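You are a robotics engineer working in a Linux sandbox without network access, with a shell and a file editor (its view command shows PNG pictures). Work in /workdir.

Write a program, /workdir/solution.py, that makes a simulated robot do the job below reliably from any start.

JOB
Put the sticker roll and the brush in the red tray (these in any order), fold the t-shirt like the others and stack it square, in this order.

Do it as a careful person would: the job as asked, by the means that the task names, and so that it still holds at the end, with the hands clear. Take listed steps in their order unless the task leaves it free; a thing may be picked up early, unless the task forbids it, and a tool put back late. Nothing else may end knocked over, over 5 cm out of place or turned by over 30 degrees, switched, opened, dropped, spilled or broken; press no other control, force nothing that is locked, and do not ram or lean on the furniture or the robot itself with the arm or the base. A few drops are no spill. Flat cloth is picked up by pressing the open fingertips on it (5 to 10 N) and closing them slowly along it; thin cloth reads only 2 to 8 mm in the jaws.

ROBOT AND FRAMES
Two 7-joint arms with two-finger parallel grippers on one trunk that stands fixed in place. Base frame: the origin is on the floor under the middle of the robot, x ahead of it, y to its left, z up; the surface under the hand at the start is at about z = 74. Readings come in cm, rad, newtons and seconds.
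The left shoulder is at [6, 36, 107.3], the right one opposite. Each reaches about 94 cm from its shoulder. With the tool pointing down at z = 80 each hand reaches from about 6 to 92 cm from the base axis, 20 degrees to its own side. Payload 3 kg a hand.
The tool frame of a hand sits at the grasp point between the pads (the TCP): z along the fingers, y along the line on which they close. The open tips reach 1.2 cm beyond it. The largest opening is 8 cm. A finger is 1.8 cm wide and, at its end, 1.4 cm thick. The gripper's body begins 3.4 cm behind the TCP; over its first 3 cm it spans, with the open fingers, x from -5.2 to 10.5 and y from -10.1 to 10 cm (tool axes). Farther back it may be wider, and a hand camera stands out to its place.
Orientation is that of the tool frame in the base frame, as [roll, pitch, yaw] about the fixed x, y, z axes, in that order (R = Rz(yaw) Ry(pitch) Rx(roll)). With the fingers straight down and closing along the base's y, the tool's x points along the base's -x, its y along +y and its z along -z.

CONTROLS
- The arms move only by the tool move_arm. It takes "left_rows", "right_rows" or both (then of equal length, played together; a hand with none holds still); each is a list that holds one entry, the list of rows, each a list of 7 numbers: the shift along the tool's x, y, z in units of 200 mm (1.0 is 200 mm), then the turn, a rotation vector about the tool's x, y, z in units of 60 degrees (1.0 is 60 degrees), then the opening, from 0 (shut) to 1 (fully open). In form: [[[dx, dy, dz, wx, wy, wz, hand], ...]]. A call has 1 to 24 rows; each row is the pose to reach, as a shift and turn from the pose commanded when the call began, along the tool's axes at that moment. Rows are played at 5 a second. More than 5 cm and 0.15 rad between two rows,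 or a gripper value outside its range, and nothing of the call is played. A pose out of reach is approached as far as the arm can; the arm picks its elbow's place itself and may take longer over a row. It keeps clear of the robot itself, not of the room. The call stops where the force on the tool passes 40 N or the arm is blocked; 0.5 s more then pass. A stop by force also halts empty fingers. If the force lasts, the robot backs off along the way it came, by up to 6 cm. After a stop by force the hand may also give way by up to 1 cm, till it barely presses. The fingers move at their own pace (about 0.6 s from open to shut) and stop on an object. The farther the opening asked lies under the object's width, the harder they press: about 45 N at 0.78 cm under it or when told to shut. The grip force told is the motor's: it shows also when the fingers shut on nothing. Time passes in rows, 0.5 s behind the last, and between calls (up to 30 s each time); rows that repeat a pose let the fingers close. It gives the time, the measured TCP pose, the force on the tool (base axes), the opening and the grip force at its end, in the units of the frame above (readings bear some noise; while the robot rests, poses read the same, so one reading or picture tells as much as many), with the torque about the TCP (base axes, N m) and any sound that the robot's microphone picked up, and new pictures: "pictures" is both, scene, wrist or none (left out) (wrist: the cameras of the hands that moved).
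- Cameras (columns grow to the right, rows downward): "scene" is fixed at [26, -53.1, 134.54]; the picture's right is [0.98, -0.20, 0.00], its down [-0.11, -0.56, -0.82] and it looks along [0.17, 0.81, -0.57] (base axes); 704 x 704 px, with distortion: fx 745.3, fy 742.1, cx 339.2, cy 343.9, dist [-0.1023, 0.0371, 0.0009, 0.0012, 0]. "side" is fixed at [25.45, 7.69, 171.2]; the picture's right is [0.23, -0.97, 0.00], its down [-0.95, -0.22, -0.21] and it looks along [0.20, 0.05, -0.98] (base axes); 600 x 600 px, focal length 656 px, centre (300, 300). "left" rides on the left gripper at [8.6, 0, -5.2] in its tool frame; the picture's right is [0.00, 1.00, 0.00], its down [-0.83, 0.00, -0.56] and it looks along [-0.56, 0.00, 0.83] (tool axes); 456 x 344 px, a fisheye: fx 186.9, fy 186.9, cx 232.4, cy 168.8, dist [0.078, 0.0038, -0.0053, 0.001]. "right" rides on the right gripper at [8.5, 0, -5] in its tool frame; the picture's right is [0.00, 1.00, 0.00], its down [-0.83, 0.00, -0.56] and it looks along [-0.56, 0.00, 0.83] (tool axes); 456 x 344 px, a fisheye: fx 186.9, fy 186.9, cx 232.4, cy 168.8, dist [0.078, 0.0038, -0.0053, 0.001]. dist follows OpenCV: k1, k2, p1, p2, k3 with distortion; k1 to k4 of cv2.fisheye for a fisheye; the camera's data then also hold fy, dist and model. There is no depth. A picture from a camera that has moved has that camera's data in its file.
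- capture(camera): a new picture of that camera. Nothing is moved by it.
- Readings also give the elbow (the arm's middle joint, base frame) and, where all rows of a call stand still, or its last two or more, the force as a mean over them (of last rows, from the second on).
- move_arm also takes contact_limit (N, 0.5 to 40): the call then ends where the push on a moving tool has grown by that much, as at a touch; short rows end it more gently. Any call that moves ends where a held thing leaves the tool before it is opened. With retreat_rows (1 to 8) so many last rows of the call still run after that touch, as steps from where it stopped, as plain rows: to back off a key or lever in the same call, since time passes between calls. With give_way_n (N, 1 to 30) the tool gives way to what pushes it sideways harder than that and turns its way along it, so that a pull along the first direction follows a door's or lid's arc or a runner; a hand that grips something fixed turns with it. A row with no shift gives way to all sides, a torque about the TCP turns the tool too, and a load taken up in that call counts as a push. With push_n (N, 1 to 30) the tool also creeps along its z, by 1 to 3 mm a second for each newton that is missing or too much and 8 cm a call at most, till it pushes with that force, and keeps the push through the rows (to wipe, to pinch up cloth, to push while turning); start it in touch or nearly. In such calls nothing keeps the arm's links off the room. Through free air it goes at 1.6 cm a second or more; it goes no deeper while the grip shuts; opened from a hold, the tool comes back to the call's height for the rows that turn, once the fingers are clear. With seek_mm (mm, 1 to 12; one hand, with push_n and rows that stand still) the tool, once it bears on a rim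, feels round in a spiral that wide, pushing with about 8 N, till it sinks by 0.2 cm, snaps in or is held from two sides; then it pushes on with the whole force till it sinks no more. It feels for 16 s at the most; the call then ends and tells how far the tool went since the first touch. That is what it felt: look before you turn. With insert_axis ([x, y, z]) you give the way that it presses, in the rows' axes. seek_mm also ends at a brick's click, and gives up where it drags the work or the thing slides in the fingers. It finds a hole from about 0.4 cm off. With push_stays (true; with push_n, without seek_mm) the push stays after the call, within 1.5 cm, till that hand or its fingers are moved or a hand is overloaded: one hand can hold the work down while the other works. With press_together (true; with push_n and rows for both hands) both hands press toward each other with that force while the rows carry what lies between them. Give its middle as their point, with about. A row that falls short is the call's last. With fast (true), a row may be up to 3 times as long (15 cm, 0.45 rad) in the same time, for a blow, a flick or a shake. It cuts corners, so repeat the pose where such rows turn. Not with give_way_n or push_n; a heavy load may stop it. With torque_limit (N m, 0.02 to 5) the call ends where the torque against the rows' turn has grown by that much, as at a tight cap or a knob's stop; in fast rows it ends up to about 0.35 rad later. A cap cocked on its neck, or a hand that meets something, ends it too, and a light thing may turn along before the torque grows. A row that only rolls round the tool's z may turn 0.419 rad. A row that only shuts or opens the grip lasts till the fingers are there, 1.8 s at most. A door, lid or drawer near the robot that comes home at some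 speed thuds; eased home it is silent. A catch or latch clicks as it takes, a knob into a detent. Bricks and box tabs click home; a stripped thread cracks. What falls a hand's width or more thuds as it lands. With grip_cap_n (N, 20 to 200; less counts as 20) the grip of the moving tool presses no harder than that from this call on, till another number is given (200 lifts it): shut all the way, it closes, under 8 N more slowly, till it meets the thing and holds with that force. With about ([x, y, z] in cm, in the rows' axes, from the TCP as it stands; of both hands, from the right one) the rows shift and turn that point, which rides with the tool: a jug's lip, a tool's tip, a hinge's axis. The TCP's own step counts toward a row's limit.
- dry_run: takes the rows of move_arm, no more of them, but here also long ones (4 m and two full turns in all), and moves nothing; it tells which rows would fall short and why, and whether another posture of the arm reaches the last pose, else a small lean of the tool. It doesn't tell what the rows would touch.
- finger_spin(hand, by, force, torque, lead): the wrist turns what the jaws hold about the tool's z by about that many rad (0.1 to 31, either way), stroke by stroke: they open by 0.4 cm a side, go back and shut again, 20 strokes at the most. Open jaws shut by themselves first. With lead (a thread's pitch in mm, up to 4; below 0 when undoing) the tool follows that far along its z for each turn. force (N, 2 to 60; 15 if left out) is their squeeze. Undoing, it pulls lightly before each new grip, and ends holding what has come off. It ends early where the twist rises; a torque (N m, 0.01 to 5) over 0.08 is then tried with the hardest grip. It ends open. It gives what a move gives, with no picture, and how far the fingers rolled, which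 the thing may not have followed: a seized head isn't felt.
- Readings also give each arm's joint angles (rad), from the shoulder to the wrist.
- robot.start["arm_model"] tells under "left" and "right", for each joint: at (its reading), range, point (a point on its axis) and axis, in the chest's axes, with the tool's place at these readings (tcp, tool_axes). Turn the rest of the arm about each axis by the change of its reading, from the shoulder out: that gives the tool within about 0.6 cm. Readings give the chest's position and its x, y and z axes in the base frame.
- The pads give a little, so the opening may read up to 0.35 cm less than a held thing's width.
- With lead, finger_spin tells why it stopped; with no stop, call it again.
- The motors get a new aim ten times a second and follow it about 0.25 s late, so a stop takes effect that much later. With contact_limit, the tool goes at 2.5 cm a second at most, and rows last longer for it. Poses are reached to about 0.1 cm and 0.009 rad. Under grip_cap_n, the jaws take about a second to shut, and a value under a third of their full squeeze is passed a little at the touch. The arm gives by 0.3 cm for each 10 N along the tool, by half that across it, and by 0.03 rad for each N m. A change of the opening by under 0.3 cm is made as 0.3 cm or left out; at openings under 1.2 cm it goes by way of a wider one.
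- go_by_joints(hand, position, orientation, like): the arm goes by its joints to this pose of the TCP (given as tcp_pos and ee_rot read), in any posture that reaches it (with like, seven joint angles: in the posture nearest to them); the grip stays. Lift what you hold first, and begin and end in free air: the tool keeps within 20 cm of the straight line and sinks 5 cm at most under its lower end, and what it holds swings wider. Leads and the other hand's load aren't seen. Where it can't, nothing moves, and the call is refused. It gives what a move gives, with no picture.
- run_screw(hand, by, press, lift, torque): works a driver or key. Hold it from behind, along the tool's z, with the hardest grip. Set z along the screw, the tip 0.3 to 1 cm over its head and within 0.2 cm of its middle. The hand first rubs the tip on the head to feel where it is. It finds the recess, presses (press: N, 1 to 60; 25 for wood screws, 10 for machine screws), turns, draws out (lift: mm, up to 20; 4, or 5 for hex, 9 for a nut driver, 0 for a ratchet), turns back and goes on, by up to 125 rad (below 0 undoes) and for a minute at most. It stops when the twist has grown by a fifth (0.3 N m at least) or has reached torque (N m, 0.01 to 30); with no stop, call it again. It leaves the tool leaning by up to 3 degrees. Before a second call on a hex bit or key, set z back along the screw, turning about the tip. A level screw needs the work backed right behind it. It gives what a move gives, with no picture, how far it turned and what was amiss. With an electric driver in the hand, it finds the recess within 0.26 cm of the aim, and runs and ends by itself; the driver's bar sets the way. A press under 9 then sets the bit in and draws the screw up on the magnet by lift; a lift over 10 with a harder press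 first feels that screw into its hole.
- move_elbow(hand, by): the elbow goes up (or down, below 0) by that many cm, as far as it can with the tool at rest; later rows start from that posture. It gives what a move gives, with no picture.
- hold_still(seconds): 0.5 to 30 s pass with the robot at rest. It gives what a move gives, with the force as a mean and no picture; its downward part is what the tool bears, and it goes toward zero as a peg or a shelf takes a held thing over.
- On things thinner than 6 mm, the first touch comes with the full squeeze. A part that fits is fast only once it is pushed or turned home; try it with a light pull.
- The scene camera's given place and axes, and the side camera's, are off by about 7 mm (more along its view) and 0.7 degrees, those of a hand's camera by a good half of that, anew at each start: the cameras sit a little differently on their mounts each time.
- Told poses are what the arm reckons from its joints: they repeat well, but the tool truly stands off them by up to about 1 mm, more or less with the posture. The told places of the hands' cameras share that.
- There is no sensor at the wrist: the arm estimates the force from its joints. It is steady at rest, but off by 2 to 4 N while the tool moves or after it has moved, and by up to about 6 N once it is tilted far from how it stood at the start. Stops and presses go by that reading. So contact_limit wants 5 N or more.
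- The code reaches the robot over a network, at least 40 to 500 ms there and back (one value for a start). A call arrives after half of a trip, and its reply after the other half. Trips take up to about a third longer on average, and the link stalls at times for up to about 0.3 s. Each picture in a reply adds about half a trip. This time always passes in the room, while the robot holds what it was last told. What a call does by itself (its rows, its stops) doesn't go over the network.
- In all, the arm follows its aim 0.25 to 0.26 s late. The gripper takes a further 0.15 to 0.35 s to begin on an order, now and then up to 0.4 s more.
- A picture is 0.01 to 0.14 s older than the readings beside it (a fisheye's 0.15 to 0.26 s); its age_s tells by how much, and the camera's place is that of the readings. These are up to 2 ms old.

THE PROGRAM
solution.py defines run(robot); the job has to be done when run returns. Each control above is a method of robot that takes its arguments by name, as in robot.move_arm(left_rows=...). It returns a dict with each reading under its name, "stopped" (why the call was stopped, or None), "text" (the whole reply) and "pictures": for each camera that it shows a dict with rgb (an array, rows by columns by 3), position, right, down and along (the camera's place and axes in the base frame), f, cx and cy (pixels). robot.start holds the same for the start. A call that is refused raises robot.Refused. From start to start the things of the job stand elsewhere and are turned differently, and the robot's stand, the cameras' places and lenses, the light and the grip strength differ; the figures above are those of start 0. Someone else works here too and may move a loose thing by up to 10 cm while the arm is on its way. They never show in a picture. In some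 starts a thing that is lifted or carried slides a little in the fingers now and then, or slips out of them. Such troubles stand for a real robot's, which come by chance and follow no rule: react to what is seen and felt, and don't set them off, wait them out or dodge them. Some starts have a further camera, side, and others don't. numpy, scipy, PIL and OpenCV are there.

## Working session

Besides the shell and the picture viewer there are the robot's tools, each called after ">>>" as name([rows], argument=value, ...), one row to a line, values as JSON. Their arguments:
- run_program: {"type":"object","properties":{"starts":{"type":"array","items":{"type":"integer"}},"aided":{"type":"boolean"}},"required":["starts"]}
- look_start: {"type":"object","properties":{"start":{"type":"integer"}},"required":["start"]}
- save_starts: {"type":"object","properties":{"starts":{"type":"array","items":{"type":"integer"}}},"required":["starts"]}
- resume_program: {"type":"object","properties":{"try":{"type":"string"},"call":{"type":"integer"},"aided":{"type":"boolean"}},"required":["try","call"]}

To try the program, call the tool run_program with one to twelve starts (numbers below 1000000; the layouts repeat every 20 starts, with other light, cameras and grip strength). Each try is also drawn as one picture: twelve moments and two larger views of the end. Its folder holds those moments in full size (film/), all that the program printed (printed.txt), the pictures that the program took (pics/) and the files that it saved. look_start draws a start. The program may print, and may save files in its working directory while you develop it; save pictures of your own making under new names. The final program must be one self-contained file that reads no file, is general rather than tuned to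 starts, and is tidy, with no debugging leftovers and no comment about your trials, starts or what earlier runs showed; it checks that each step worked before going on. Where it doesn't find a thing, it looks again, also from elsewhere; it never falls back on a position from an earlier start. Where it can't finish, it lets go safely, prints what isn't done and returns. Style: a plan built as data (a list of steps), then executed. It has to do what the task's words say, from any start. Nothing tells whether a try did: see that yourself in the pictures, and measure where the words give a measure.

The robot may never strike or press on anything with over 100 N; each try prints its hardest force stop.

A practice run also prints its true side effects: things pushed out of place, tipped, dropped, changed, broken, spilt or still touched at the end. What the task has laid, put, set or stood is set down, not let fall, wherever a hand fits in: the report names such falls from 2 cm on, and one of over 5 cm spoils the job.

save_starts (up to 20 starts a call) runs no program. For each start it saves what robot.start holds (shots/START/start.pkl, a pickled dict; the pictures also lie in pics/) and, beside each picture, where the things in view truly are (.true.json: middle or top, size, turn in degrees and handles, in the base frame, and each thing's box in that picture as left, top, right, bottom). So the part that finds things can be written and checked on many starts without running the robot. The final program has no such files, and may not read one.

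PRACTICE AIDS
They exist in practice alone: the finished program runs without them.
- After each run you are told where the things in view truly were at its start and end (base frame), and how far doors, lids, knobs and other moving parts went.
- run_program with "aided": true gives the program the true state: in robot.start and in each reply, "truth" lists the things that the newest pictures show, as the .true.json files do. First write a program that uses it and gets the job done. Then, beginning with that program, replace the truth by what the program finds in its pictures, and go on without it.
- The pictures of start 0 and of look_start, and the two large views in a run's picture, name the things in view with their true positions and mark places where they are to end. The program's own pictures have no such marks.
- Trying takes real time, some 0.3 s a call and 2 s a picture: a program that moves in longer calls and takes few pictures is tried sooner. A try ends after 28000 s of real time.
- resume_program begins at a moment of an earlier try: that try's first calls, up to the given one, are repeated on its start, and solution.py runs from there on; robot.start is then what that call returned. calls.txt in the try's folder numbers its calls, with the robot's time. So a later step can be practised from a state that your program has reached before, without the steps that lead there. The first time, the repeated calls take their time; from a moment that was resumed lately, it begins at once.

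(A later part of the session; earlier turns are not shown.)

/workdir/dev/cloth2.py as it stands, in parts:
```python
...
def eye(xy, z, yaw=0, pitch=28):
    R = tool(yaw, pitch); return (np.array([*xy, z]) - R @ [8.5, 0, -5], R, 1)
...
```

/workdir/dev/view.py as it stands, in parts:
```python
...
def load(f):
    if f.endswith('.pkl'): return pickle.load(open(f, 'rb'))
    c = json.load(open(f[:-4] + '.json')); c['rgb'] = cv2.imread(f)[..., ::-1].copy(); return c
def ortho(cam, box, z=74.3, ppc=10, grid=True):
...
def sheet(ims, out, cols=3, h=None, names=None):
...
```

>>> run_program(starts=[20,22,23,25,27,29,30,31,32,34,36,37])

```text
start 20: the program ran to its end; ended at 14 s after 9 calls; force stops 0; side effects: none; picture: runs/010_start20/film.png
truly, at the start (base frame, cm): sticker roll middle [52.0, 18.7, 75.5], turned 73.0 degrees; red tray top [38.0, 28.0, 74.4], turned 90.0 degrees; brush middle [54.4, 41.1, 75.2], turned -155.0 degrees; teal t-shirt middle [55.9, -8.0, 74.2], its own corners (two of the hem, then the upper outer ends) [[29.9, -26.2, 74.2], [29.9, 10.2, 74.3], [68.6, 19.5, 74.3], [68.6, -35.5, 74.3]], the middle of its top edge [78.3, -8.0, 74.2], 100% lying open; red tray middle [38.0, 28.0, 75.5], turned -90.0 degrees
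truly, at the end (base frame, cm): sticker roll middle [52.0, 18.7, 75.5], turned 73.0 degrees; red tray top [38.0, 28.0, 74.4], turned 90.0 degrees; brush middle [54.4, 41.1, 75.2], turned -155.0 degrees; teal t-shirt middle [55.9, -8.0, 74.2], its own corners (two of the hem, then the upper outer ends) [[29.9, -26.2, 74.2], [29.9, 10.2, 74.3], [68.6, 19.5, 74.3], [68.6, -35.5, 74.3]], the middle of its top edge [78.3, -8.0, 74.2], 100% lying open; red tray middle [38.0, 28.0, 75.5], turned -90.0 degrees
[45.17, 30.52, 107.88] [68.27, -3.99, 98.36] [3.14 0.   3.14] [-3.14  0.    3.14]

start 22: the program ran to its end; ended at 10 s after 9 calls; force stops 0; side effects: none; picture: runs/010_start22/film.png
truly, at the start (base frame, cm): sticker roll middle [59.9, 9.1, 75.5], turned 88.0 degrees; red tray top [43.0, 13.0, 74.4], turned 90.0 degrees; brush middle [64.0, 18.9, 75.2], turned 26.0 degrees; teal t-shirt middle [60.9, -23.0, 74.2], its own corners (two of the hem, then the upper outer ends) [[34.9, -41.2, 74.2], [34.9, -4.8, 74.3], [73.6, 4.5, 74.3], [73.6, -50.4, 74.3]], the middle of its top edge [83.3, -23.0, 74.2], 100% lying open; red tray middle [43.0, 13.0, 75.5], turned -90.0 degrees; box lid middle [91.0, 29.0, 84.2], turned -86.0 degrees; folded teal t-shirt middle [51.9, -65.7, 77.1], turned -97.0 degrees; folded teal t-shirt middle [52.9, -66.0, 75.0], turned -100.0 degrees; shoe box middle [91.0, 29.0, 79.8], turned -86.0 degrees
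truly, at the end (base frame, cm): sticker roll middle [59.9, 9.1, 75.5], turned 88.0 degrees; red tray top [43.0, 13.0, 74.4], turned 90.0 degrees; brush middle [64.0, 18.9, 75.2], turned 26.0 degrees; teal t-shirt middle [60.9, -23.0, 74.2], its own corners (two of the hem, then the upper outer ends) [[34.9, -41.2, 74.2], [34.9, -4.8, 74.3], [73.6, 4.5, 74.3], [73.6, -50.4, 74.3]], the middle of its top edge [83.3, -23.0, 74.2], 100% lying open; red tray middle [43.0, 13.0, 75.5], turned -90.0 degrees
[57.88, 29.76, 103.4] [60.12, -31.01, 97.77] [-3.14  0.    3.14] [ 3.14 -0.   -3.14]

start 23: the program ran to its end; ended at 11 s after 9 calls; force stops 0; side effects: none; picture: runs/010_start23/film.png
truly, at the start (base frame, cm): sticker roll middle [58.1, 14.9, 75.5], turned 82.0 degrees; red tray top [43.0, 18.0, 74.4], turned 90.0 degrees; brush middle [74.8, 15.4, 75.2], turned -83.0 degrees; teal t-shirt middle [60.9, -18.0, 74.2], its own corners (two of the hem, then the upper outer ends) [[34.9, -36.2, 74.2], [34.9, 0.2, 74.3], [73.6, 9.5, 74.3], [73.6, -45.5, 74.3]], the middle of its top edge [83.3, -18.0, 74.2], 100% lying open; red tray middle [43.0, 18.0, 75.5], turned -90.0 degrees; folded teal t-shirt middle [46.3, -50.6, 77.1], turned -92.0 degrees; folded teal t-shirt middle [47.2, -50.4, 75.0], turned -94.0 degrees; box lid middle [91.0, 34.0, 84.2], turned -86.0 degrees
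truly, at the end (base frame, cm): sticker roll middle [58.1, 14.9, 75.5], turned 82.0 degrees; red tray top [43.0, 18.0, 74.4], turned 90.0 degrees; brush middle [74.8, 15.4, 75.2], turned -83.0 degrees; teal t-shirt middle [60.9, -18.0, 74.2], its own corners (two of the hem, then the upper outer ends) [[34.9, -36.2, 74.2], [34.9, 0.2, 74.3], [73.6, 9.5, 74.3], [73.6, -45.5, 74.3]], the middle of its top edge [83.3, -18.0, 74.2], 100% lying open; red tray middle [43.0, 18.0, 75.5], turned -90.0 degrees
[51.48, 20.21, 100.12] [61.02, -28.74, 101.04] [-3.14 -0.    3.14] [-3.14  0.    3.14]

start 25: the program ran to its end; ended at 11 s after 9 calls; force stops 0; side effects: none; picture: runs/010_start25/film.png
truly, at the start (base frame, cm): sticker roll middle [65.5, 8.5, 75.5], turned -83.0 degrees; red tray top [38.0, 13.0, 74.4], turned 90.0 degrees; brush middle [53.2, 7.6, 75.2], turned 74.0 degrees; teal t-shirt middle [55.9, -23.0, 74.2], its own corners (two of the hem, then the upper outer ends) [[29.9, -41.2, 74.2], [29.9, -4.8, 74.3], [68.6, 4.5, 74.3], [68.6, -50.4, 74.3]], the middle of its top edge [78.3, -23.0, 74.2], 100% lying open; box lid middle [86.0, 29.0, 84.2], turned -86.0 degrees; shoe box middle [86.0, 29.0, 79.8], turned -86.0 degrees; red tray middle [38.0, 13.0, 75.5], turned -90.0 degrees
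truly, at the end (base frame, cm): sticker roll middle [65.5, 8.5, 75.5], turned -83.0 degrees; red tray top [38.0, 13.0, 74.4], turned 90.0 degrees; brush middle [53.2, 7.6, 75.2], turned 74.0 degrees; teal t-shirt middle [55.9, -23.0, 74.2], its own corners (two of the hem, then the upper outer ends) [[29.9, -41.2, 74.2], [29.9, -4.8, 74.3], [68.6, 4.5, 74.3], [68.6, -50.4, 74.3]], the middle of its top edge [78.3, -23.0, 74.2], 100% lying open; red tray middle [38.0, 13.0, 75.5], turned -90.0 degrees; box lid middle [86.0, 29.0, 84.2], turned -86.0 degrees
[63.28, 19.47, 104.63] [57.09, -25.48, 106.59] [-3.14  0.   -3.14] [-3.14  0.    3.14]

start 27: the program ran to its end; ended at 12 s after 9 calls; force stops 0; side effects: none; picture: runs/010_start27/film.png
truly, at the start (base frame, cm): sticker roll middle [60.5, 18.6, 75.5], turned -51.0 degrees; red tray top [38.0, 23.0, 74.4], turned 90.0 degrees; brush middle [65.0, 30.4, 75.2], turned 111.0 degrees; teal t-shirt middle [55.9, -13.0, 74.2], its own corners (two of the hem, then the upper outer ends) [[29.9, -31.2, 74.2], [29.9, 5.2, 74.3], [68.6, 14.5, 74.3], [68.6, -40.5, 74.3]], the middle of its top edge [78.3, -13.0, 74.2], 100% lying open; box lid middle [86.0, 39.0, 84.2], turned -86.0 degrees; red tray middle [38.0, 23.0, 75.5], turned -90.0 degrees; shoe box middle [86.0, 39.0, 79.8], turned -86.0 degrees
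truly, at the end (base frame, cm): sticker roll middle [60.5, 18.6, 75.5], turned -51.0 degrees; red tray top [38.0, 23.0, 74.4], turned 90.0 degrees; brush middle [65.0, 30.4, 75.2], turned 111.0 degrees; teal t-shirt middle [55.9, -13.0, 74.2], its own corners (two of the hem, then the upper outer ends) [[29.9, -31.2, 74.2], [29.9, 5.2, 74.3], [68.6, 14.5, 74.3], [68.6, -40.5, 74.3]], the middle of its top edge [78.3, -13.0, 74.2], 100% lying open; red tray middle [38.0, 23.0, 75.5], turned -90.0 degrees
[58.24, 32.17, 106.54] [49.86, -13.04, 98.47] [ 3.14  0.   -3.14] [-3.14 -0.   -3.14]

start 29: the program ran to its end; ended at 13 s after 9 calls; force stops 0; side effects: none; picture: runs/010_start29/film.png
truly, at the start (base frame, cm): sticker roll middle [36.0, 33.6, 75.5], turned 97.0 degrees; red tray top [33.0, 18.0, 74.4], turned 90.0 degrees; brush middle [55.9, 21.9, 75.2], turned 162.0 degrees; teal t-shirt middle [50.9, -18.0, 74.2], its own corners (two of the hem, then the upper outer ends) [[24.9, -36.2, 74.2], [24.9, 0.2, 74.3], [63.6, 9.5, 74.3], [63.6, -45.4, 74.3]], the middle of its top edge [73.3, -18.0, 74.2], 100% lying open; box lid middle [81.0, 34.0, 84.2], turned -86.0 degrees; shoe box middle [81.0, 34.0, 79.8], turned -86.0 degrees; red tray middle [33.0, 18.0, 75.5], turned -90.0 degrees
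truly, at the end (base frame, cm): sticker roll middle [36.0, 33.6, 75.5], turned 97.0 degrees; red tray top [33.0, 18.0, 74.4], turned 90.0 degrees; brush middle [55.9, 21.9, 75.2], turned 162.0 degrees; teal t-shirt middle [50.9, -18.0, 74.2], its own corners (two of the hem, then the upper outer ends) [[24.9, -36.2, 74.2], [24.9, 0.2, 74.3], [63.6, 9.5, 74.3], [63.6, -45.4, 74.3]], the middle of its top edge [73.3, -18.0, 74.2], 100% lying open; red tray middle [33.0, 18.0, 75.5], turned -90.0 degrees; box lid middle [81.0, 34.0, 84.2], turned -86.0 degrees; shoe box middle [81.0, 34.0, 79.8], turned -86.0 degrees
[55.26, 34.16, 106.26] [66.73, -20.05, 100.87] [-3.14  0.   -3.14] [-3.14  0.   -3.14]

start 30: the program ran to its end; ended at 13 s after 9 calls; force stops 0; side effects: none; picture: runs/010_start30/film.png
truly, at the start (base frame, cm): sticker roll middle [42.2, 23.0, 75.5], turned 29.0 degrees; red tray top [48.8, 38.5, 74.4], turned 79.0 degrees; brush middle [63.7, 34.6, 75.2], turned 157.0 degrees; teal t-shirt middle [60.9, -8.0, 74.2], its own corners (two of the hem, then the upper outer ends) [[34.9, -26.2, 74.2], [34.9, 10.2, 74.3], [73.6, 19.5, 74.3], [73.6, -35.5, 74.3]], the middle of its top edge [83.3, -8.0, 74.2], 100% lying open; red tray middle [48.8, 38.5, 75.5], turned -101.0 degrees
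truly, at the end (base frame, cm): sticker roll middle [42.2, 23.0, 75.5], turned 29.0 degrees; red tray top [48.8, 38.5, 74.4], turned 79.0 degrees; brush middle [63.7, 34.6, 75.2], turned 157.0 degrees; teal t-shirt middle [60.9, -8.0, 74.2], its own corners (two of the hem, then the upper outer ends) [[34.9, -26.2, 74.2], [34.9, 10.2, 74.3], [73.6, 19.5, 74.3], [73.6, -35.5, 74.3]], the middle of its top edge [83.3, -8.0, 74.2], 100% lying open; red tray middle [48.8, 38.5, 75.5], turned -101.0 degrees
[46.34, 31.4, 107.96] [66.25, -13.49, 102.18] [ 3.14  0.   -3.14] [-3.14  0.    3.14]

start 31: the program ran to its end; ended at 15 s after 9 calls; force stops 0; side effects: none; picture: runs/010_start31/film.png
truly, at the start (base frame, cm): sticker roll middle [51.6, 15.4, 75.5], turned 71.0 degrees; red tray top [33.0, 23.0, 74.4], turned 90.0 degrees; brush middle [48.0, 24.9, 75.2], turned -17.0 degrees; teal t-shirt middle [50.9, -13.0, 74.2], its own corners (two of the hem, then the upper outer ends) [[24.9, -31.2, 74.2], [24.9, 5.2, 74.3], [63.6, 14.5, 74.3], [63.6, -40.4, 74.3]], the middle of its top edge [73.3, -13.0, 74.2], 100% lying open; box lid middle [81.0, 39.0, 84.2], turned -86.0 degrees; red tray middle [33.0, 23.0, 75.5], turned -90.0 degrees; shoe box middle [81.0, 39.0, 79.8], turned -86.0 degrees
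truly, at the end (base frame, cm): sticker roll middle [51.6, 15.4, 75.5], turned 71.0 degrees; red tray top [33.0, 23.0, 74.4], turned 90.0 degrees; brush middle [48.0, 24.9, 75.2], turned -17.0 degrees; teal t-shirt middle [50.9, -13.0, 74.2], its own corners (two of the hem, then the upper outer ends) [[24.9, -31.2, 74.2], [24.9, 5.2, 74.3], [63.6, 14.5, 74.3], [63.6, -40.4, 74.3]], the middle of its top edge [73.3, -13.0, 74.2], 100% lying open; red tray middle [33.0, 23.0, 75.5], turned -90.0 degrees; box lid middle [81.0, 39.0, 84.2], turned -86.0 degrees; shoe box middle [81.0, 39.0, 79.8], turned -86.0 degrees
[52.41, 36.9, 99.11] [50.46, -9.57, 107.09] [-3.14  0.   -3.14] [-3.14  0.   -3.14]

start 32: the program ran to its end; ended at 12 s after 9 calls; force stops 0; side effects: none; picture: runs/010_start32/film.png
truly, at the start (base frame, cm): sticker roll middle [51.1, 10.7, 75.5], turned 172.0 degrees; red tray top [33.0, 13.0, 74.4], turned 90.0 degrees; brush middle [46.0, 20.5, 75.2], turned -118.0 degrees; teal t-shirt middle [50.9, -23.0, 74.2], its own corners (two of the hem, then the upper outer ends) [[24.9, -41.2, 74.2], [24.9, -4.8, 74.3], [63.6, 4.5, 74.3], [63.6, -50.4, 74.3]], the middle of its top edge [73.3, -23.0, 74.2], 100% lying open; red tray middle [33.0, 13.0, 75.5], turned -90.0 degrees; box lid middle [81.0, 29.0, 84.2], turned -86.0 degrees; shoe box middle [81.0, 29.0, 79.8], turned -86.0 degrees; folded teal t-shirt middle [41.9, -63.8, 77.1], turned -89.0 degrees; folded teal t-shirt middle [42.7, -63.3, 75.0], turned -91.0 degrees
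truly, at the end (base frame, cm): sticker roll middle [51.1, 10.7, 75.5], turned 172.0 degrees; red tray top [33.0, 13.0, 74.4], turned 90.0 degrees; brush middle [46.0, 20.5, 75.2], turned -118.0 degrees; teal t-shirt middle [50.9, -23.0, 74.2], its own corners (two of the hem, then the upper outer ends) [[24.9, -41.2, 74.2], [24.9, -4.8, 74.3], [63.6, 4.5, 74.3], [63.6, -50.4, 74.3]], the middle of its top edge [73.3, -23.0, 74.2], 100% lying open; red tray middle [33.0, 13.0, 75.5], turned -90.0 degrees; box lid middle [81.0, 29.0, 84.2], turned -86.0 degrees; shoe box middle [81.0, 29.0, 79.8], turned -86.0 degrees
[49.27, 14.94, 100.13] [59.06, -29.27, 97.31] [ 3.14  0.   -3.14] [ 3.14  0.   -3.14]

start 34: the program ran to its end; ended at 11 s after 9 calls; force stops 0; side effects: none; picture: runs/010_start34/film.png
truly, at the start (base frame, cm): sticker roll middle [62.6, 15.5, 75.5], turned -146.0 degrees; red tray top [36.5, 17.7, 74.4], turned 2.0 degrees; brush middle [52.8, 9.6, 75.2], turned 4.0 degrees; teal t-shirt middle [50.9, -23.0, 74.2], its own corners (two of the hem, then the upper outer ends) [[24.9, -41.2, 74.2], [24.9, -4.8, 74.3], [63.6, 4.5, 74.3], [63.6, -50.5, 74.3]], the middle of its top edge [73.3, -23.0, 74.2], 100% lying open; box lid middle [81.0, 29.0, 84.2], turned -86.0 degrees; shoe box middle [81.0, 29.0, 79.8], turned -86.0 degrees; red tray middle [36.5, 17.7, 75.5], turned -178.0 degrees
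truly, at the end (base frame, cm): sticker roll middle [62.6, 15.5, 75.5], turned -146.0 degrees; red tray top [36.5, 17.7, 74.4], turned 2.0 degrees; brush middle [52.8, 9.6, 75.2], turned 4.0 degrees; teal t-shirt middle [50.9, -23.0, 74.2], its own corners (two of the hem, then the upper outer ends) [[24.9, -41.2, 74.2], [24.9, -4.8, 74.3], [63.6, 4.5, 74.3], [63.6, -50.5, 74.3]], the middle of its top edge [73.3, -23.0, 74.2], 100% lying open; red tray middle [36.5, 17.7, 75.5], turned -178.0 degrees; box lid middle [81.0, 29.0, 84.2], turned -86.0 degrees; shoe box middle [81.0, 29.0, 79.8], turned -86.0 degrees
[60.16, 22.39, 99.05] [60.72, -27.99, 99.33] [-3.14  0.   -3.14] [3.14 0.   3.14]

start 36: the program ran to its end; ended at 10 s after 9 calls; force stops 0; side effects: none; picture: runs/010_start36/film.png
truly, at the start (base frame, cm): sticker roll middle [55.2, 2.1, 75.5], turned 109.0 degrees; red tray top [43.0, 13.0, 74.4], turned 90.0 degrees; brush middle [64.2, 23.7, 75.2], turned 21.0 degrees; teal t-shirt middle [60.9, -23.0, 74.2], its own corners (two of the hem, then the upper outer ends) [[34.9, -41.2, 74.2], [34.9, -4.8, 74.3], [73.6, 4.5, 74.3], [73.6, -50.4, 74.3]], the middle of its top edge [83.3, -23.0, 74.2], 100% lying open; red tray middle [43.0, 13.0, 75.5], turned -90.0 degrees; box lid middle [91.0, 29.0, 84.2], turned -86.0 degrees; shoe box middle [91.0, 29.0, 79.8], turned -86.0 degrees
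truly, at the end (base frame, cm): sticker roll middle [55.2, 2.1, 75.5], turned 109.0 degrees; red tray top [43.0, 13.0, 74.4], turned 90.0 degrees; brush middle [64.2, 23.7, 75.2], turned 21.0 degrees; teal t-shirt middle [60.9, -23.0, 74.2], its own corners (two of the hem, then the upper outer ends) [[34.9, -41.2, 74.2], [34.9, -4.8, 74.3], [73.6, 4.5, 74.3], [73.6, -50.4, 74.3]], the middle of its top edge [83.3, -23.0, 74.2], 100% lying open; red tray middle [43.0, 13.0, 75.5], turned -90.0 degrees
[59.76, 25.56, 105.77] [59.44, -25.85, 97.93] [3.14 0.   3.14] [-3.14  0.    3.14]

start 37: the program ran to its end; ended at 13 s after 9 calls; force stops 0; side effects: none; picture: runs/010_start37/film.png
truly, at the start (base frame, cm): sticker roll middle [60.1, 15.4, 75.5], turned 63.0 degrees; red tray top [43.0, 23.0, 74.4], turned 90.0 degrees; brush middle [62.5, 25.3, 75.2], turned 26.0 degrees; teal t-shirt middle [60.9, -13.0, 74.2], its own corners (two of the hem, then the upper outer ends) [[34.9, -31.2, 74.2], [34.9, 5.2, 74.3], [73.6, 14.5, 74.3], [73.6, -40.4, 74.3]], the middle of its top edge [83.3, -13.0, 74.2], 100% lying open; red tray middle [43.0, 23.0, 75.5], turned -90.0 degrees; box lid middle [91.0, 39.0, 84.2], turned -86.0 degrees
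truly, at the end (base frame, cm): sticker roll middle [60.1, 15.4, 75.5], turned 63.0 degrees; red tray top [43.0, 23.0, 74.4], turned 90.0 degrees; brush middle [62.5, 25.3, 75.2], turned 26.0 degrees; teal t-shirt middle [60.9, -13.0, 74.2], its own corners (two of the hem, then the upper outer ends) [[34.9, -31.2, 74.2], [34.9, 5.2, 74.3], [73.6, 14.5, 74.3], [73.6, -40.4, 74.3]], the middle of its top edge [83.3, -13.0, 74.2], 100% lying open; red tray middle [43.0, 23.0, 75.5], turned -90.0 degrees
[58.14, 28.33, 107.34] [56.42, -11.09, 106.98] [ 3.14  0.   -3.14] [ 3.14  0.   -3.14]
```

```bash
cd /workdir; python3 - <<'E'
import sys; sys.path.insert(0,'dev')
from view import *
ims=[];names=[]
for r in sorted(glob.glob('runs/010*')):
    c=load(r+'/L1.pkl'); ims.append(ortho(c,(20,90,-10,60),z=76,ppc=7,grid=False)); names.append(r[-2:])
for r in sorted(glob.glob('runs/010*'))[6:7]:
    for n in ('L1','L2','R1','R2'):
        c=load(r+f'/{n}.pkl'); ims.append(np.ascontiguousarray(c['rgb'])); names.append(n)
sheet(ims,'v/a.jpg',4,None,names)
E
```

```text
(no output)
```

View /workdir/v/a.jpg

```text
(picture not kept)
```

```bash
mkdir -p /workdir/src; cd /workdir; cat > src/a_geometry.py <<'E'
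"""Put the sticker roll and the brush in the red tray, then fold the t-shirt and stack it.

Lengths are in cm and angles in degrees, in the robot's base frame. Everything is
found with the hand cameras. The job is the list PLAN at the end of this file.
"""
from collections import namedtuple

import cv2
import numpy as np
from scipy.optimize import least_squares
from scipy.spatial import cKDTree
from scipy.spatial.transform import Rotation

HANDS = ("left", "right")
SHOULDER = {"left": np.array([6.0, 36.0]), "right": np.array([6.0, -36.0])}
UP = np.array([0.0, 0.0, 1.0])
TABLE = 74.0          # height of the table top
CLOTH = TABLE + 0.3   # height of the edge of flat cloth
TIP = 1.2             # the fingertips reach this far beyond the TCP
OPEN = 8.0            # largest opening of a gripper
PIXELS = 6.0          # pixels per cm in a top view


class Failed(Exception):
    """A step could not be done."""


# ---------------------------------------------------------------- geometry

def unit(angle):
    return np.stack([np.cos(np.radians(angle)), np.sin(np.radians(angle))], -1)


def heading(way):
    return float(np.degrees(np.arctan2(way[1], way[0])))


def nearest(angle, to, period=360.0):
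    """The angle that is equal to `angle` modulo `period` and lies nearest to `to`."""
    return to + (angle - to + period / 2) % period - period / 2


def distance(a, b):
    return float(np.linalg.norm(np.asarray(a)[:2] - np.asarray(b)[:2]))


def level(way):
    return np.array([way[0], way[1], 0.0])


def turn(axis, angle):
    return Rotation.from_rotvec(np.radians(angle) * np.asarray(axis, float)).as_matrix()


def area(outline):
    return cv2.contourArea(outline.astype("f4"))


def middle(outline):
    m = cv2.moments(outline.astype("f4"))
    return np.array([m["m10"], m["m01"]]) / m["m00"]


def grid(us, vs):
    return np.stack(np.meshgrid(us, vs), -1).reshape(-1, 2)


class Frame:
    """Level axes: u runs along `angle`, v to the left of it. `size` is that of the thing it sits in."""

    def __init__(self, origin, angle, size=(0.0, 0.0)):
        self.origin, self.angle, self.size = np.array(origin, float), float(angle), np.array(size, float)
        self.axes = np.array([unit(angle), unit(angle + 90)])

    def local(self, points):
        return (np.asarray(points, float)[..., :2] - self.origin) @ self.axes.T

    def world(self, points):
        return self.origin + np.asarray(points, float) @ self.axes

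    def outside(self, points):
        """How far points lie outside the thing's rectangle; below zero inside it."""
        over = abs(self.local(points)) - self.size / 2
        return np.linalg.norm(np.maximum(over, 0), axis=-1) + np.minimum(over.max(-1), 0)


def rectangle(points, along=None):
    """The smallest rectangle round the points, with u along its long side or nearest to `along`."""
    centre, (a, b), angle = cv2.minAreaRect(points.astype("f4"))
    angle = nearest(angle + 90 * (b > a), 0, 180) if along is None else nearest(angle, along, 90)
    return Frame(centre, angle, np.ptp(Frame(centre, angle).local(points), axis=0))


E
cat > src/b_vision.py <<'E'
# ---------------------------------------------------------------- seeing

def camera_axes(picture):
    return np.array([picture["right"], picture["down"], picture["along"]], float)


def remounted(picture, error):
    """The picture, its camera shifted by error[:3] and turned by error[3:] in the camera's own axes."""
    axes = camera_axes(picture)
    right, down, along = Rotation.from_rotvec(error[3:], degrees=True).as_matrix().T @ axes
    return dict(picture, position=picture["position"] + error[:3] @ axes, right=right, down=down, along=along)


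def fisheye(picture, points):
    """Pixel columns and rows of points, and their angles off the optical axis in rad."""
    x, y, z = np.moveaxis((points - picture["position"]) @ camera_axes(picture).T, -1, 0)
    radius = np.hypot(x, y) + 1e-9
    off = np.arctan2(radius, z)
    gain = off * np.polyval([*picture["dist"][3::-1], 1.0], off ** 2) / radius
    return picture["cx"] + picture["f"] * x * gain, picture["cy"] + picture["fy"] * y * gain, off


def square(size):
    return np.ones((size, size), "u1")


def opened(mask, size=3):
    return cv2.morphologyEx(mask.astype("u1"), cv2.MORPH_OPEN, square(size)) > 0


def grown(mask, size):
    return cv2.dilate(mask.astype("u1"), square(size)) > 0


class TopView:
    """A hand camera's picture, drawn to scale from above for things at height z.

    Its colours are relative to those of the table, which is (1, 1, 1).
    """

    def __init__(self, picture, z, reach=50.0):
        self.eye = np.asarray(picture["position"], float)
        self.corner = self.eye[:2] - reach
        steps = np.arange(0, 2 * reach, 1 / PIXELS)
        self.xy = self.corner + np.stack(np.meshgrid(steps, steps), -1)
        col, row, off = fisheye(picture, np.dstack([self.xy, np.full(self.xy.shape[:2], z)]))
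        height, width = picture["rgb"].shape[:2]
        self.seen = (off < 1.1) & (col > 1) & (col < width - 2) & (row > 1) & (row < 0.85 * height)
        self.clear = self.seen & (row < 0.6 * height)    # the fingers never show here
        smooth = cv2.GaussianBlur(picture["rgb"].astype("f4"), (0, 0), 0.6)
        rgb = cv2.remap(smooth, col.astype("f4"), row.astype("f4"), cv2.INTER_LINEAR)
        pale = self.clear & (np.ptp(rgb, axis=2) < 0.3 * rgb.max(2)) & (off < 0.9)
        pale &= rgb.max(2) > 0.6 * np.percentile(rgb.max(2)[pale], 80)
        self.r, self.g, self.b = np.moveaxis(rgb / np.median(rgb[pale], axis=0) + 1e-3, -1, 0).copy()

    def table(self):
        high, low = np.maximum.reduce([self.r, self.g, self.b]), np.minimum.reduce([self.r, self.g, self.b])
        return self.seen & (low > 0.35) & (high < 1.22 * low)

    def teal(self):
        cold = np.minimum(self.g, self.b)
        core = opened(self.seen & (cold - self.r > 0.14 * (cold + self.r) + 0.01))
        darker = self.r < 0.4 * cv2.erode(self.r, square(11)) + 0.6 * cv2.dilate(self.r, square(11))
        return core | (darker & grown(core, 5) & self.seen)

    def red(self):
        return opened(self.seen & (self.r > 1.7 * self.g) & (self.g < 1.3 * self.b + 0.03) & (self.r > 0.15))

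    def brown(self):
        warm = (self.r > 1.15 * self.g) & (self.g > 1.14 * self.b) & (self.r > 1.45 * self.b)
        return opened(self.seen & warm & (self.r < 2.0 * self.g) & (self.r > 0.2))

    def yellow(self):
        return self.seen & (self.g > 2.0 * self.b) & (self.r > self.g) & (self.r < 1.7 * self.g) & (self.g > 0.2)

    def dark(self):
        return opened(self.seen & (np.maximum.reduce([self.r, self.g, self.b]) < 0.35) & ~self.teal())

    def sample(self, image, points):
        col, row = np.moveaxis(np.round((points - self.corner) * PIXELS).astype(int), -1, 0)
        return image[np.clip(row, 0, len(image) - 1), np.clip(col, 0, len(image) - 1)]

    def outlines(self, mask, least):
        """Outlines of the patches in the mask that cover at least so many square cm, largest first."""
        found = cv2.findContours(opened(mask).astype("u1"), cv2.RETR_EXTERNAL, cv2.CHAIN_APPROX_NONE)[0]
        found = [self.corner + contour[:, 0] / PIXELS for contour in found]
        return sorted((outline for outline in found if area(outline) > least), key=area, reverse=True)

    def inside(self, outline, margin=0.0):
        mask = np.zeros(self.seen.shape, "u1")
        cv2.fillPoly(mask, [np.round((outline - self.corner) * PIXELS).astype("i4")], 1)
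        return cv2.erode(mask, square(1 + 2 * round(margin * PIXELS))) > 0


def mount_error(pictures):
    """How a camera sits off its told place: what makes its pictures of the flat shirt agree."""
    edges = []
    for picture in pictures:
        view = TopView(picture, CLOTH)
        for outline in view.outlines(view.teal(), 650)[:1]:
            along = np.roll(outline, -5, 0) - np.roll(outline, 5, 0)
            normal = along[:, ::-1] * [-1, 1] / (np.linalg.norm(along, axis=1, keepdims=True) + 1e-9)
            smooth = np.mean([np.roll(outline, k, 0) for k in range(-2, 3)], axis=0)
            keep = view.sample(view.table() & view.clear, outline + 0.9 * normal)
            rays = (np.c_[smooth, np.full(len(smooth), CLOTH)] - view.eye) @ camera_axes(picture).T
            edges.append((picture, rays[keep][::2], normal[keep][::2]))

    def on_table(error):
        places = []
        for picture, rays, _ in edges:
            moved = remounted(picture, error)
            ways = rays @ camera_axes(moved)
            places.append((moved["position"] + ways * (CLOTH - moved["position"][2]) / ways[:, 2:])[:, :2])
        return places

    error = np.zeros(6)
    for within in (2.5, 1.2, 0.6):
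        places, pairs = on_table(error), []
        for i in range(len(edges)):
            for j in range(i):
                gap, match = cKDTree(places[j]).query(places[i])
                good = (gap < within) & (np.sum(edges[i][2] * edges[j][2][match], axis=1) > 0.9)
                pairs.append((i, np.flatnonzero(good), j, match[good]))

        def misfit(guess):
            at = on_table(guess)
            gaps = [np.sum((at[i][a] - at[j][b]) * edges[j][2][b], axis=1) for i, a, j, b in pairs]
            return np.concatenate([*gaps, 0.8 * guess])

        error = least_squares(misfit, error, loss="soft_l1", f_scale=0.25).x
    return error


def find_tray(picture):
    view = TopView(picture, TABLE + 3.0)
    for outline in view.outlines(view.red(), 120):
        tray = rectangle(outline)
        if tray.size[0] < 22 and tray.size[1] < 16 and area(outline) > 0.75 * tray.size.prod():
            return tray
    return None


def find_brush(picture):
    """The brush is a brown block with table, tray or cloth all round it."""
    view = TopView(picture, TABLE + 1.6)
    ground = view.table() | view.red() | view.teal()
    for outline in view.outlines(view.brown() & ~grown(opened(view.yellow()), 3), 12):
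        brush = rectangle(outline)
        length, width = brush.size
        around = brush.world(unit(np.arange(0, 360, 10)) * (brush.size * 0.6 + 1.0))
        if 6.5 < length < 11.5 and 1.8 < width < 5.5 and view.sample(ground, around).mean() > 0.65:
            return brush
    return None


def find_roll(picture):
    """The roll is a white ring round a dark hole; on its side it shows its yellow stickers."""
    view = TopView(picture, TABLE + 3.0)
    pale = cv2.GaussianBlur(np.minimum.reduce([view.r, view.g, view.b]) * view.seen, (0, 0), 1.0)
    shifts = np.round(1.9 * PIXELS * unit(np.arange(0, 360, 30))).astype(int)
    ring = np.min([np.roll(pale, shift, (0, 1)) for shift in shifts], axis=0)
    hole = cv2.dilate(pale, cv2.getStructuringElement(cv2.MORPH_ELLIPSE, (7, 7)))
    score = np.where(ring > 0.6, (ring - hole) / (ring + 1e-3), 0)
    if score.max() > 0.3:
        near = np.linalg.norm(view.xy - view.xy.reshape(-1, 2)[score.argmax()], axis=2) < 1.9
        darkness = np.maximum(0.8 * np.percentile(pale[near], 80) - pale[near], 0).clip(0, 0.25)
        return Frame(np.average(view.xy[near], axis=0, weights=darkness), 0, (5.2, 5.2))
    return None


E
cat > dev/t_vis.py <<'E'
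import sys, glob, pickle, json, time, numpy as np
src = open('/workdir/src/a_geometry.py').read() + open('/workdir/src/b_vision.py').read(); exec(src)
def truth(s):
    T = {}
    for f in glob.glob(f'/workdir/shots/{s % 20}/pics/*.true.json'):
        for o in json.load(open(f))['things']:
            if 'centre' in o: T[o['name']] = o
    return T
if __name__ == '__main__':
  for r in sorted(glob.glob('/workdir/runs/010*')):
    s = int(r.split('start')[1]); T = truth(s); P = {n: pickle.load(open(f'{r}/{n}.pkl', 'rb')) for n in 'L1 L2 L3 R1 R2 R3'.split()}
    t = time.time(); E = {h: mount_error([P[h + k] for k in '123']) for h in 'LR'}; print(s, 'L', E['L'].round(2), 'R', E['R'].round(2), '%.1fs' % (time.time() - t))
    x0 = T['teal t-shirt']['corners'][0][0]; y0 = T['teal t-shirt']['centre'][1]
    out = ''
    for e in (np.zeros(6), E['R']):
        v = TopView(remounted(P['R3'], e), CLOTH); p = v.outlines(v.teal(), 600)[0] - [x0, y0]
        sel = (p[:, 0] > 4) & (p[:, 0] < 24); out += ' | hem %.2f L %.2f R %.2f tips %.2f %.2f' % (np.median(p[(p[:, 0] < 3) & (abs(p[:, 1]) < 15), 0]), np.median(p[sel & (p[:, 1] > 0), 1]), np.median(p[sel & (p[:, 1] < 0), 1]), p[:, 1].max(), p[:, 1].min())
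    print('   ', out); out = ''
    for n in ('L1', 'L2', 'L3'):
        c = remounted(P[n], E['L'])
        for name, f in (('sticker roll', find_roll), ('brush', find_brush), ('red tray', find_tray)):
            o = f(c); tr = T.get(name)
            out += ' %s:' % name[0] + ('-' if o is None else '?' if tr is None else '%.1f,%.1f' % tuple(o.origin - tr['centre'][:2]) + ('' if name[0] == 's' else '/%.0f' % nearest(o.angle - tr['yaw'], 0, 180)))
        out += ' |'
    print('   ', out)
E
python3 dev/t_vis.py
```

```text
20 L [ 0.15  0.25 -0.55 -0.18  0.01 -0.18] R [-0.   -0.22 -0.64 -0.08  0.09  0.4 ] 0.7s
     | hem 0.30 L 17.52 R -18.32 tips 27.52 -27.82 | hem -0.16 L 18.18 R -18.16 tips 28.01 -27.99
     s:0.2,-0.1 b:0.4,-0.2/-0 r:0.6,0.1/0 | s:0.2,-0.1 b:-0.2,-1.9/-25 r:0.3,-0.3/0 | s:0.3,-0.1 b:0.3,-0.1/2 r:0.2,-0.0/0 |
22 L [ 0.09 -0.37  0.31 -0.08  0.6  -0.06] R [ 0.29 -0.08 -0.27 -0.05 -0.04  0.47] 0.7s
     | hem 0.15 L 17.78 R -18.39 tips 27.61 -27.89 | hem -0.13 L 18.23 R -18.10 tips 28.07 -27.93
     s:-0.1,-0.1 b:-0.0,-0.1/-0 r:0.1,0.0/0 | s:-0.2,-0.1 b:-0.1,-0.0/1 r:-0.2,-0.0/0 | s:-0.1,-0.2 b:-0.9,-0.6/1 r:-0.2,-0.0/0 |
23 L [-0.29 -0.28  0.11 -0.17 -0.17  0.7 ] R [ 0.28  0.07  0.26 -0.49  0.47 -0.13] 0.7s
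     | hem -0.67 L 17.64 R -19.03 tips 27.30 -28.86 | hem 0.09 L 18.25 R -18.25 tips 28.08 -27.92
     s:-0.3,-0.2 b:-0.7,-0.3/-1 r:0.2,0.0/0 | s:-0.3,-0.2 b:-0.7,-0.4/-0 r:-0.0,-0.2/-1 | s:-0.5,-0.4 b:- r:-0.2,-0.3/-1 |
25 L [-0.05 -0.27  0.24 -0.89 -0.03 -0.05] R [ 0.23  0.63 -0.1   0.07  0.4  -0.2 ] 0.7s
     | hem -0.60 L 17.61 R -18.56 tips 27.11 -28.39 | hem -0.15 L 18.17 R -18.16 tips 28.01 -27.83
     s:0.2,-0.0 b:0.2,0.1/0 r:0.5,0.2/0 | s:0.2,-0.0 b:0.0,-0.0/1 r:-0.0,0.0/0 | s:- b:0.2,0.0/0 r:0.1,0.2/0 |
27 L [ 0.11  0.27  0.32  0.33 -0.27  0.09] R [ 0.13  0.14 -0.49 -0.05  0.2  -0.52] 0.7s
     | hem 0.10 L 17.91 R -18.09 tips 27.74 -27.92 | hem -0.15 L 18.37 R -18.13 tips 28.54 -27.80
     s:0.2,-0.1 b:0.3,0.0/0 r:0.5,-0.0/0 | s:0.3,-0.1 b:0.2,-0.1/0 r:0.2,-0.2/0 | s:0.6,-0.1 b:- r:0.3,-0.0/0 |
29 L [ 0.04  0.33  0.12  0.21 -0.08  0.57] R [ 0.14  0.41 -0.76  0.44  0.34 -0.53] 0.8s
     | hem 0.56 L 17.67 R -18.00 tips 27.00 -27.83 | hem -0.28 L 18.31 R -18.19 tips 27.98 -27.85
     s:0.1,0.1 b:0.1,0.0/-0 r:0.7,0.3/0 | s:0.3,-0.0 b:0.2,-0.2/-0 r:0.4,0.2/0 | s:0.2,-0.1 b:0.1,-0.2/0 r:0.3,0.0/0 |
30 L [ 0.19  0.03 -1.19 -0.24  0.05  0.2 ] R [ 0.08 -0.02 -0.38 -0.01  0.4  -0.26] 0.7s
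     | hem 0.27 L 17.33 R -18.67 tips 27.00 -28.67 | hem 0.04 L 18.08 R -18.42 tips 27.92 -28.25
     s:-0.1,-0.0 b:0.1,0.0/-0 r:0.2,-0.2/-0 | s:-0.1,-0.1 b:-0.1,-0.3/-0 r:-0.7,-3.3/0 | s:-0.1,-0.1 b:- r:-0.2,-0.5/-0 |
31 L [-0.13  0.34  0.69 -0.   -0.15  0.27] R [ 0.36 -0.28  0.3   0.13  0.05  0.17] 0.7s
     | hem -0.13 L 17.91 R -18.59 tips 28.08 -28.42 | hem -0.21 L 18.27 R -18.07 tips 28.10 -27.90
     s:-0.0,-0.1 b:0.1,0.1/1 r:0.6,0.1/0 | s:0.1,-0.1 b:0.1,-0.1/0 r:0.3,-0.1/0 | s:0.1,-0.2 b:0.2,-0.1/-1 r:0.3,-0.0/0 |
32 L [ 0.3   0.21 -0.07  0.05  0.35  0.72] R [ 0.29  0.36 -0.49  0.25  0.11 -0.46] 0.7s
     | hem 0.05 L 18.07 R -17.93 tips 27.73 -27.77 | hem -0.31 L 18.36 R -18.14 tips 28.36 -27.81
     s:-0.0,0.0 b:0.2,0.3/-0 r:0.5,0.3/0 | s:0.0,-0.0 b:0.1,0.1/-1 r:0.3,0.2/0 | s:0.0,-0.1 b:0.2,0.0/-1 r:0.2,0.2/0 |
34 L [ 0.   -0.01 -0.01 -0.3   0.41  0.91] R [ 0.44 -0.08 -0.27  0.19  0.13  0.06] 0.7s
     | hem 0.39 L 17.57 R -18.76 tips 27.24 -28.59 | hem -0.05 L 18.18 R -18.32 tips 28.01 -28.15
     s:-0.1,-0.4 b:- r:0.6,0.0/-1 | s:-0.6,-0.3 b:-0.5,-0.2/-1 r:-0.2,-0.1/-1 | s:-0.4,-0.6 b:-0.2,-0.3/-1 r:0.2,-0.3/-0 |
36 L [ 0.    0.02 -0.17  0.06 -0.03  0.27] R [ 0.15  0.21 -0.86 -0.15  0.43 -0.27] 0.7s
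     | hem 0.08 L 17.50 R -18.17 tips 27.00 -28.00 | hem 0.03 L 18.32 R -18.18 tips 27.99 -27.85
     s:-0.4,0.2 b:-0.2,-0.2/-1 r:0.1,0.2/0 | s:-0.6,0.3 b:-0.5,-0.1/-1 r:-0.3,0.2/0 | s:- b:-0.8,-0.7/-2 r:-0.2,0.1/-1 |
37 L [-0.21 -0.   -0.47  0.32  0.06  0.39] R [-0.08 -0.01  0.62  0.04 -0.14  0.2 ] 0.9s
     | hem -0.25 L 18.73 R -18.27 tips 28.89 -28.11 | hem -0.03 L 18.15 R -18.19 tips 28.15 -28.02
     s:-0.0,-0.1 b:0.1,-0.1/1 r:0.5,0.1/0 | s:0.0,-0.1 b:0.0,-0.1/-0 r:0.2,-0.2/0 | s:-0.1,-0.2 b:-0.1,-0.2/1 r:0.1,-0.1/0 |
```

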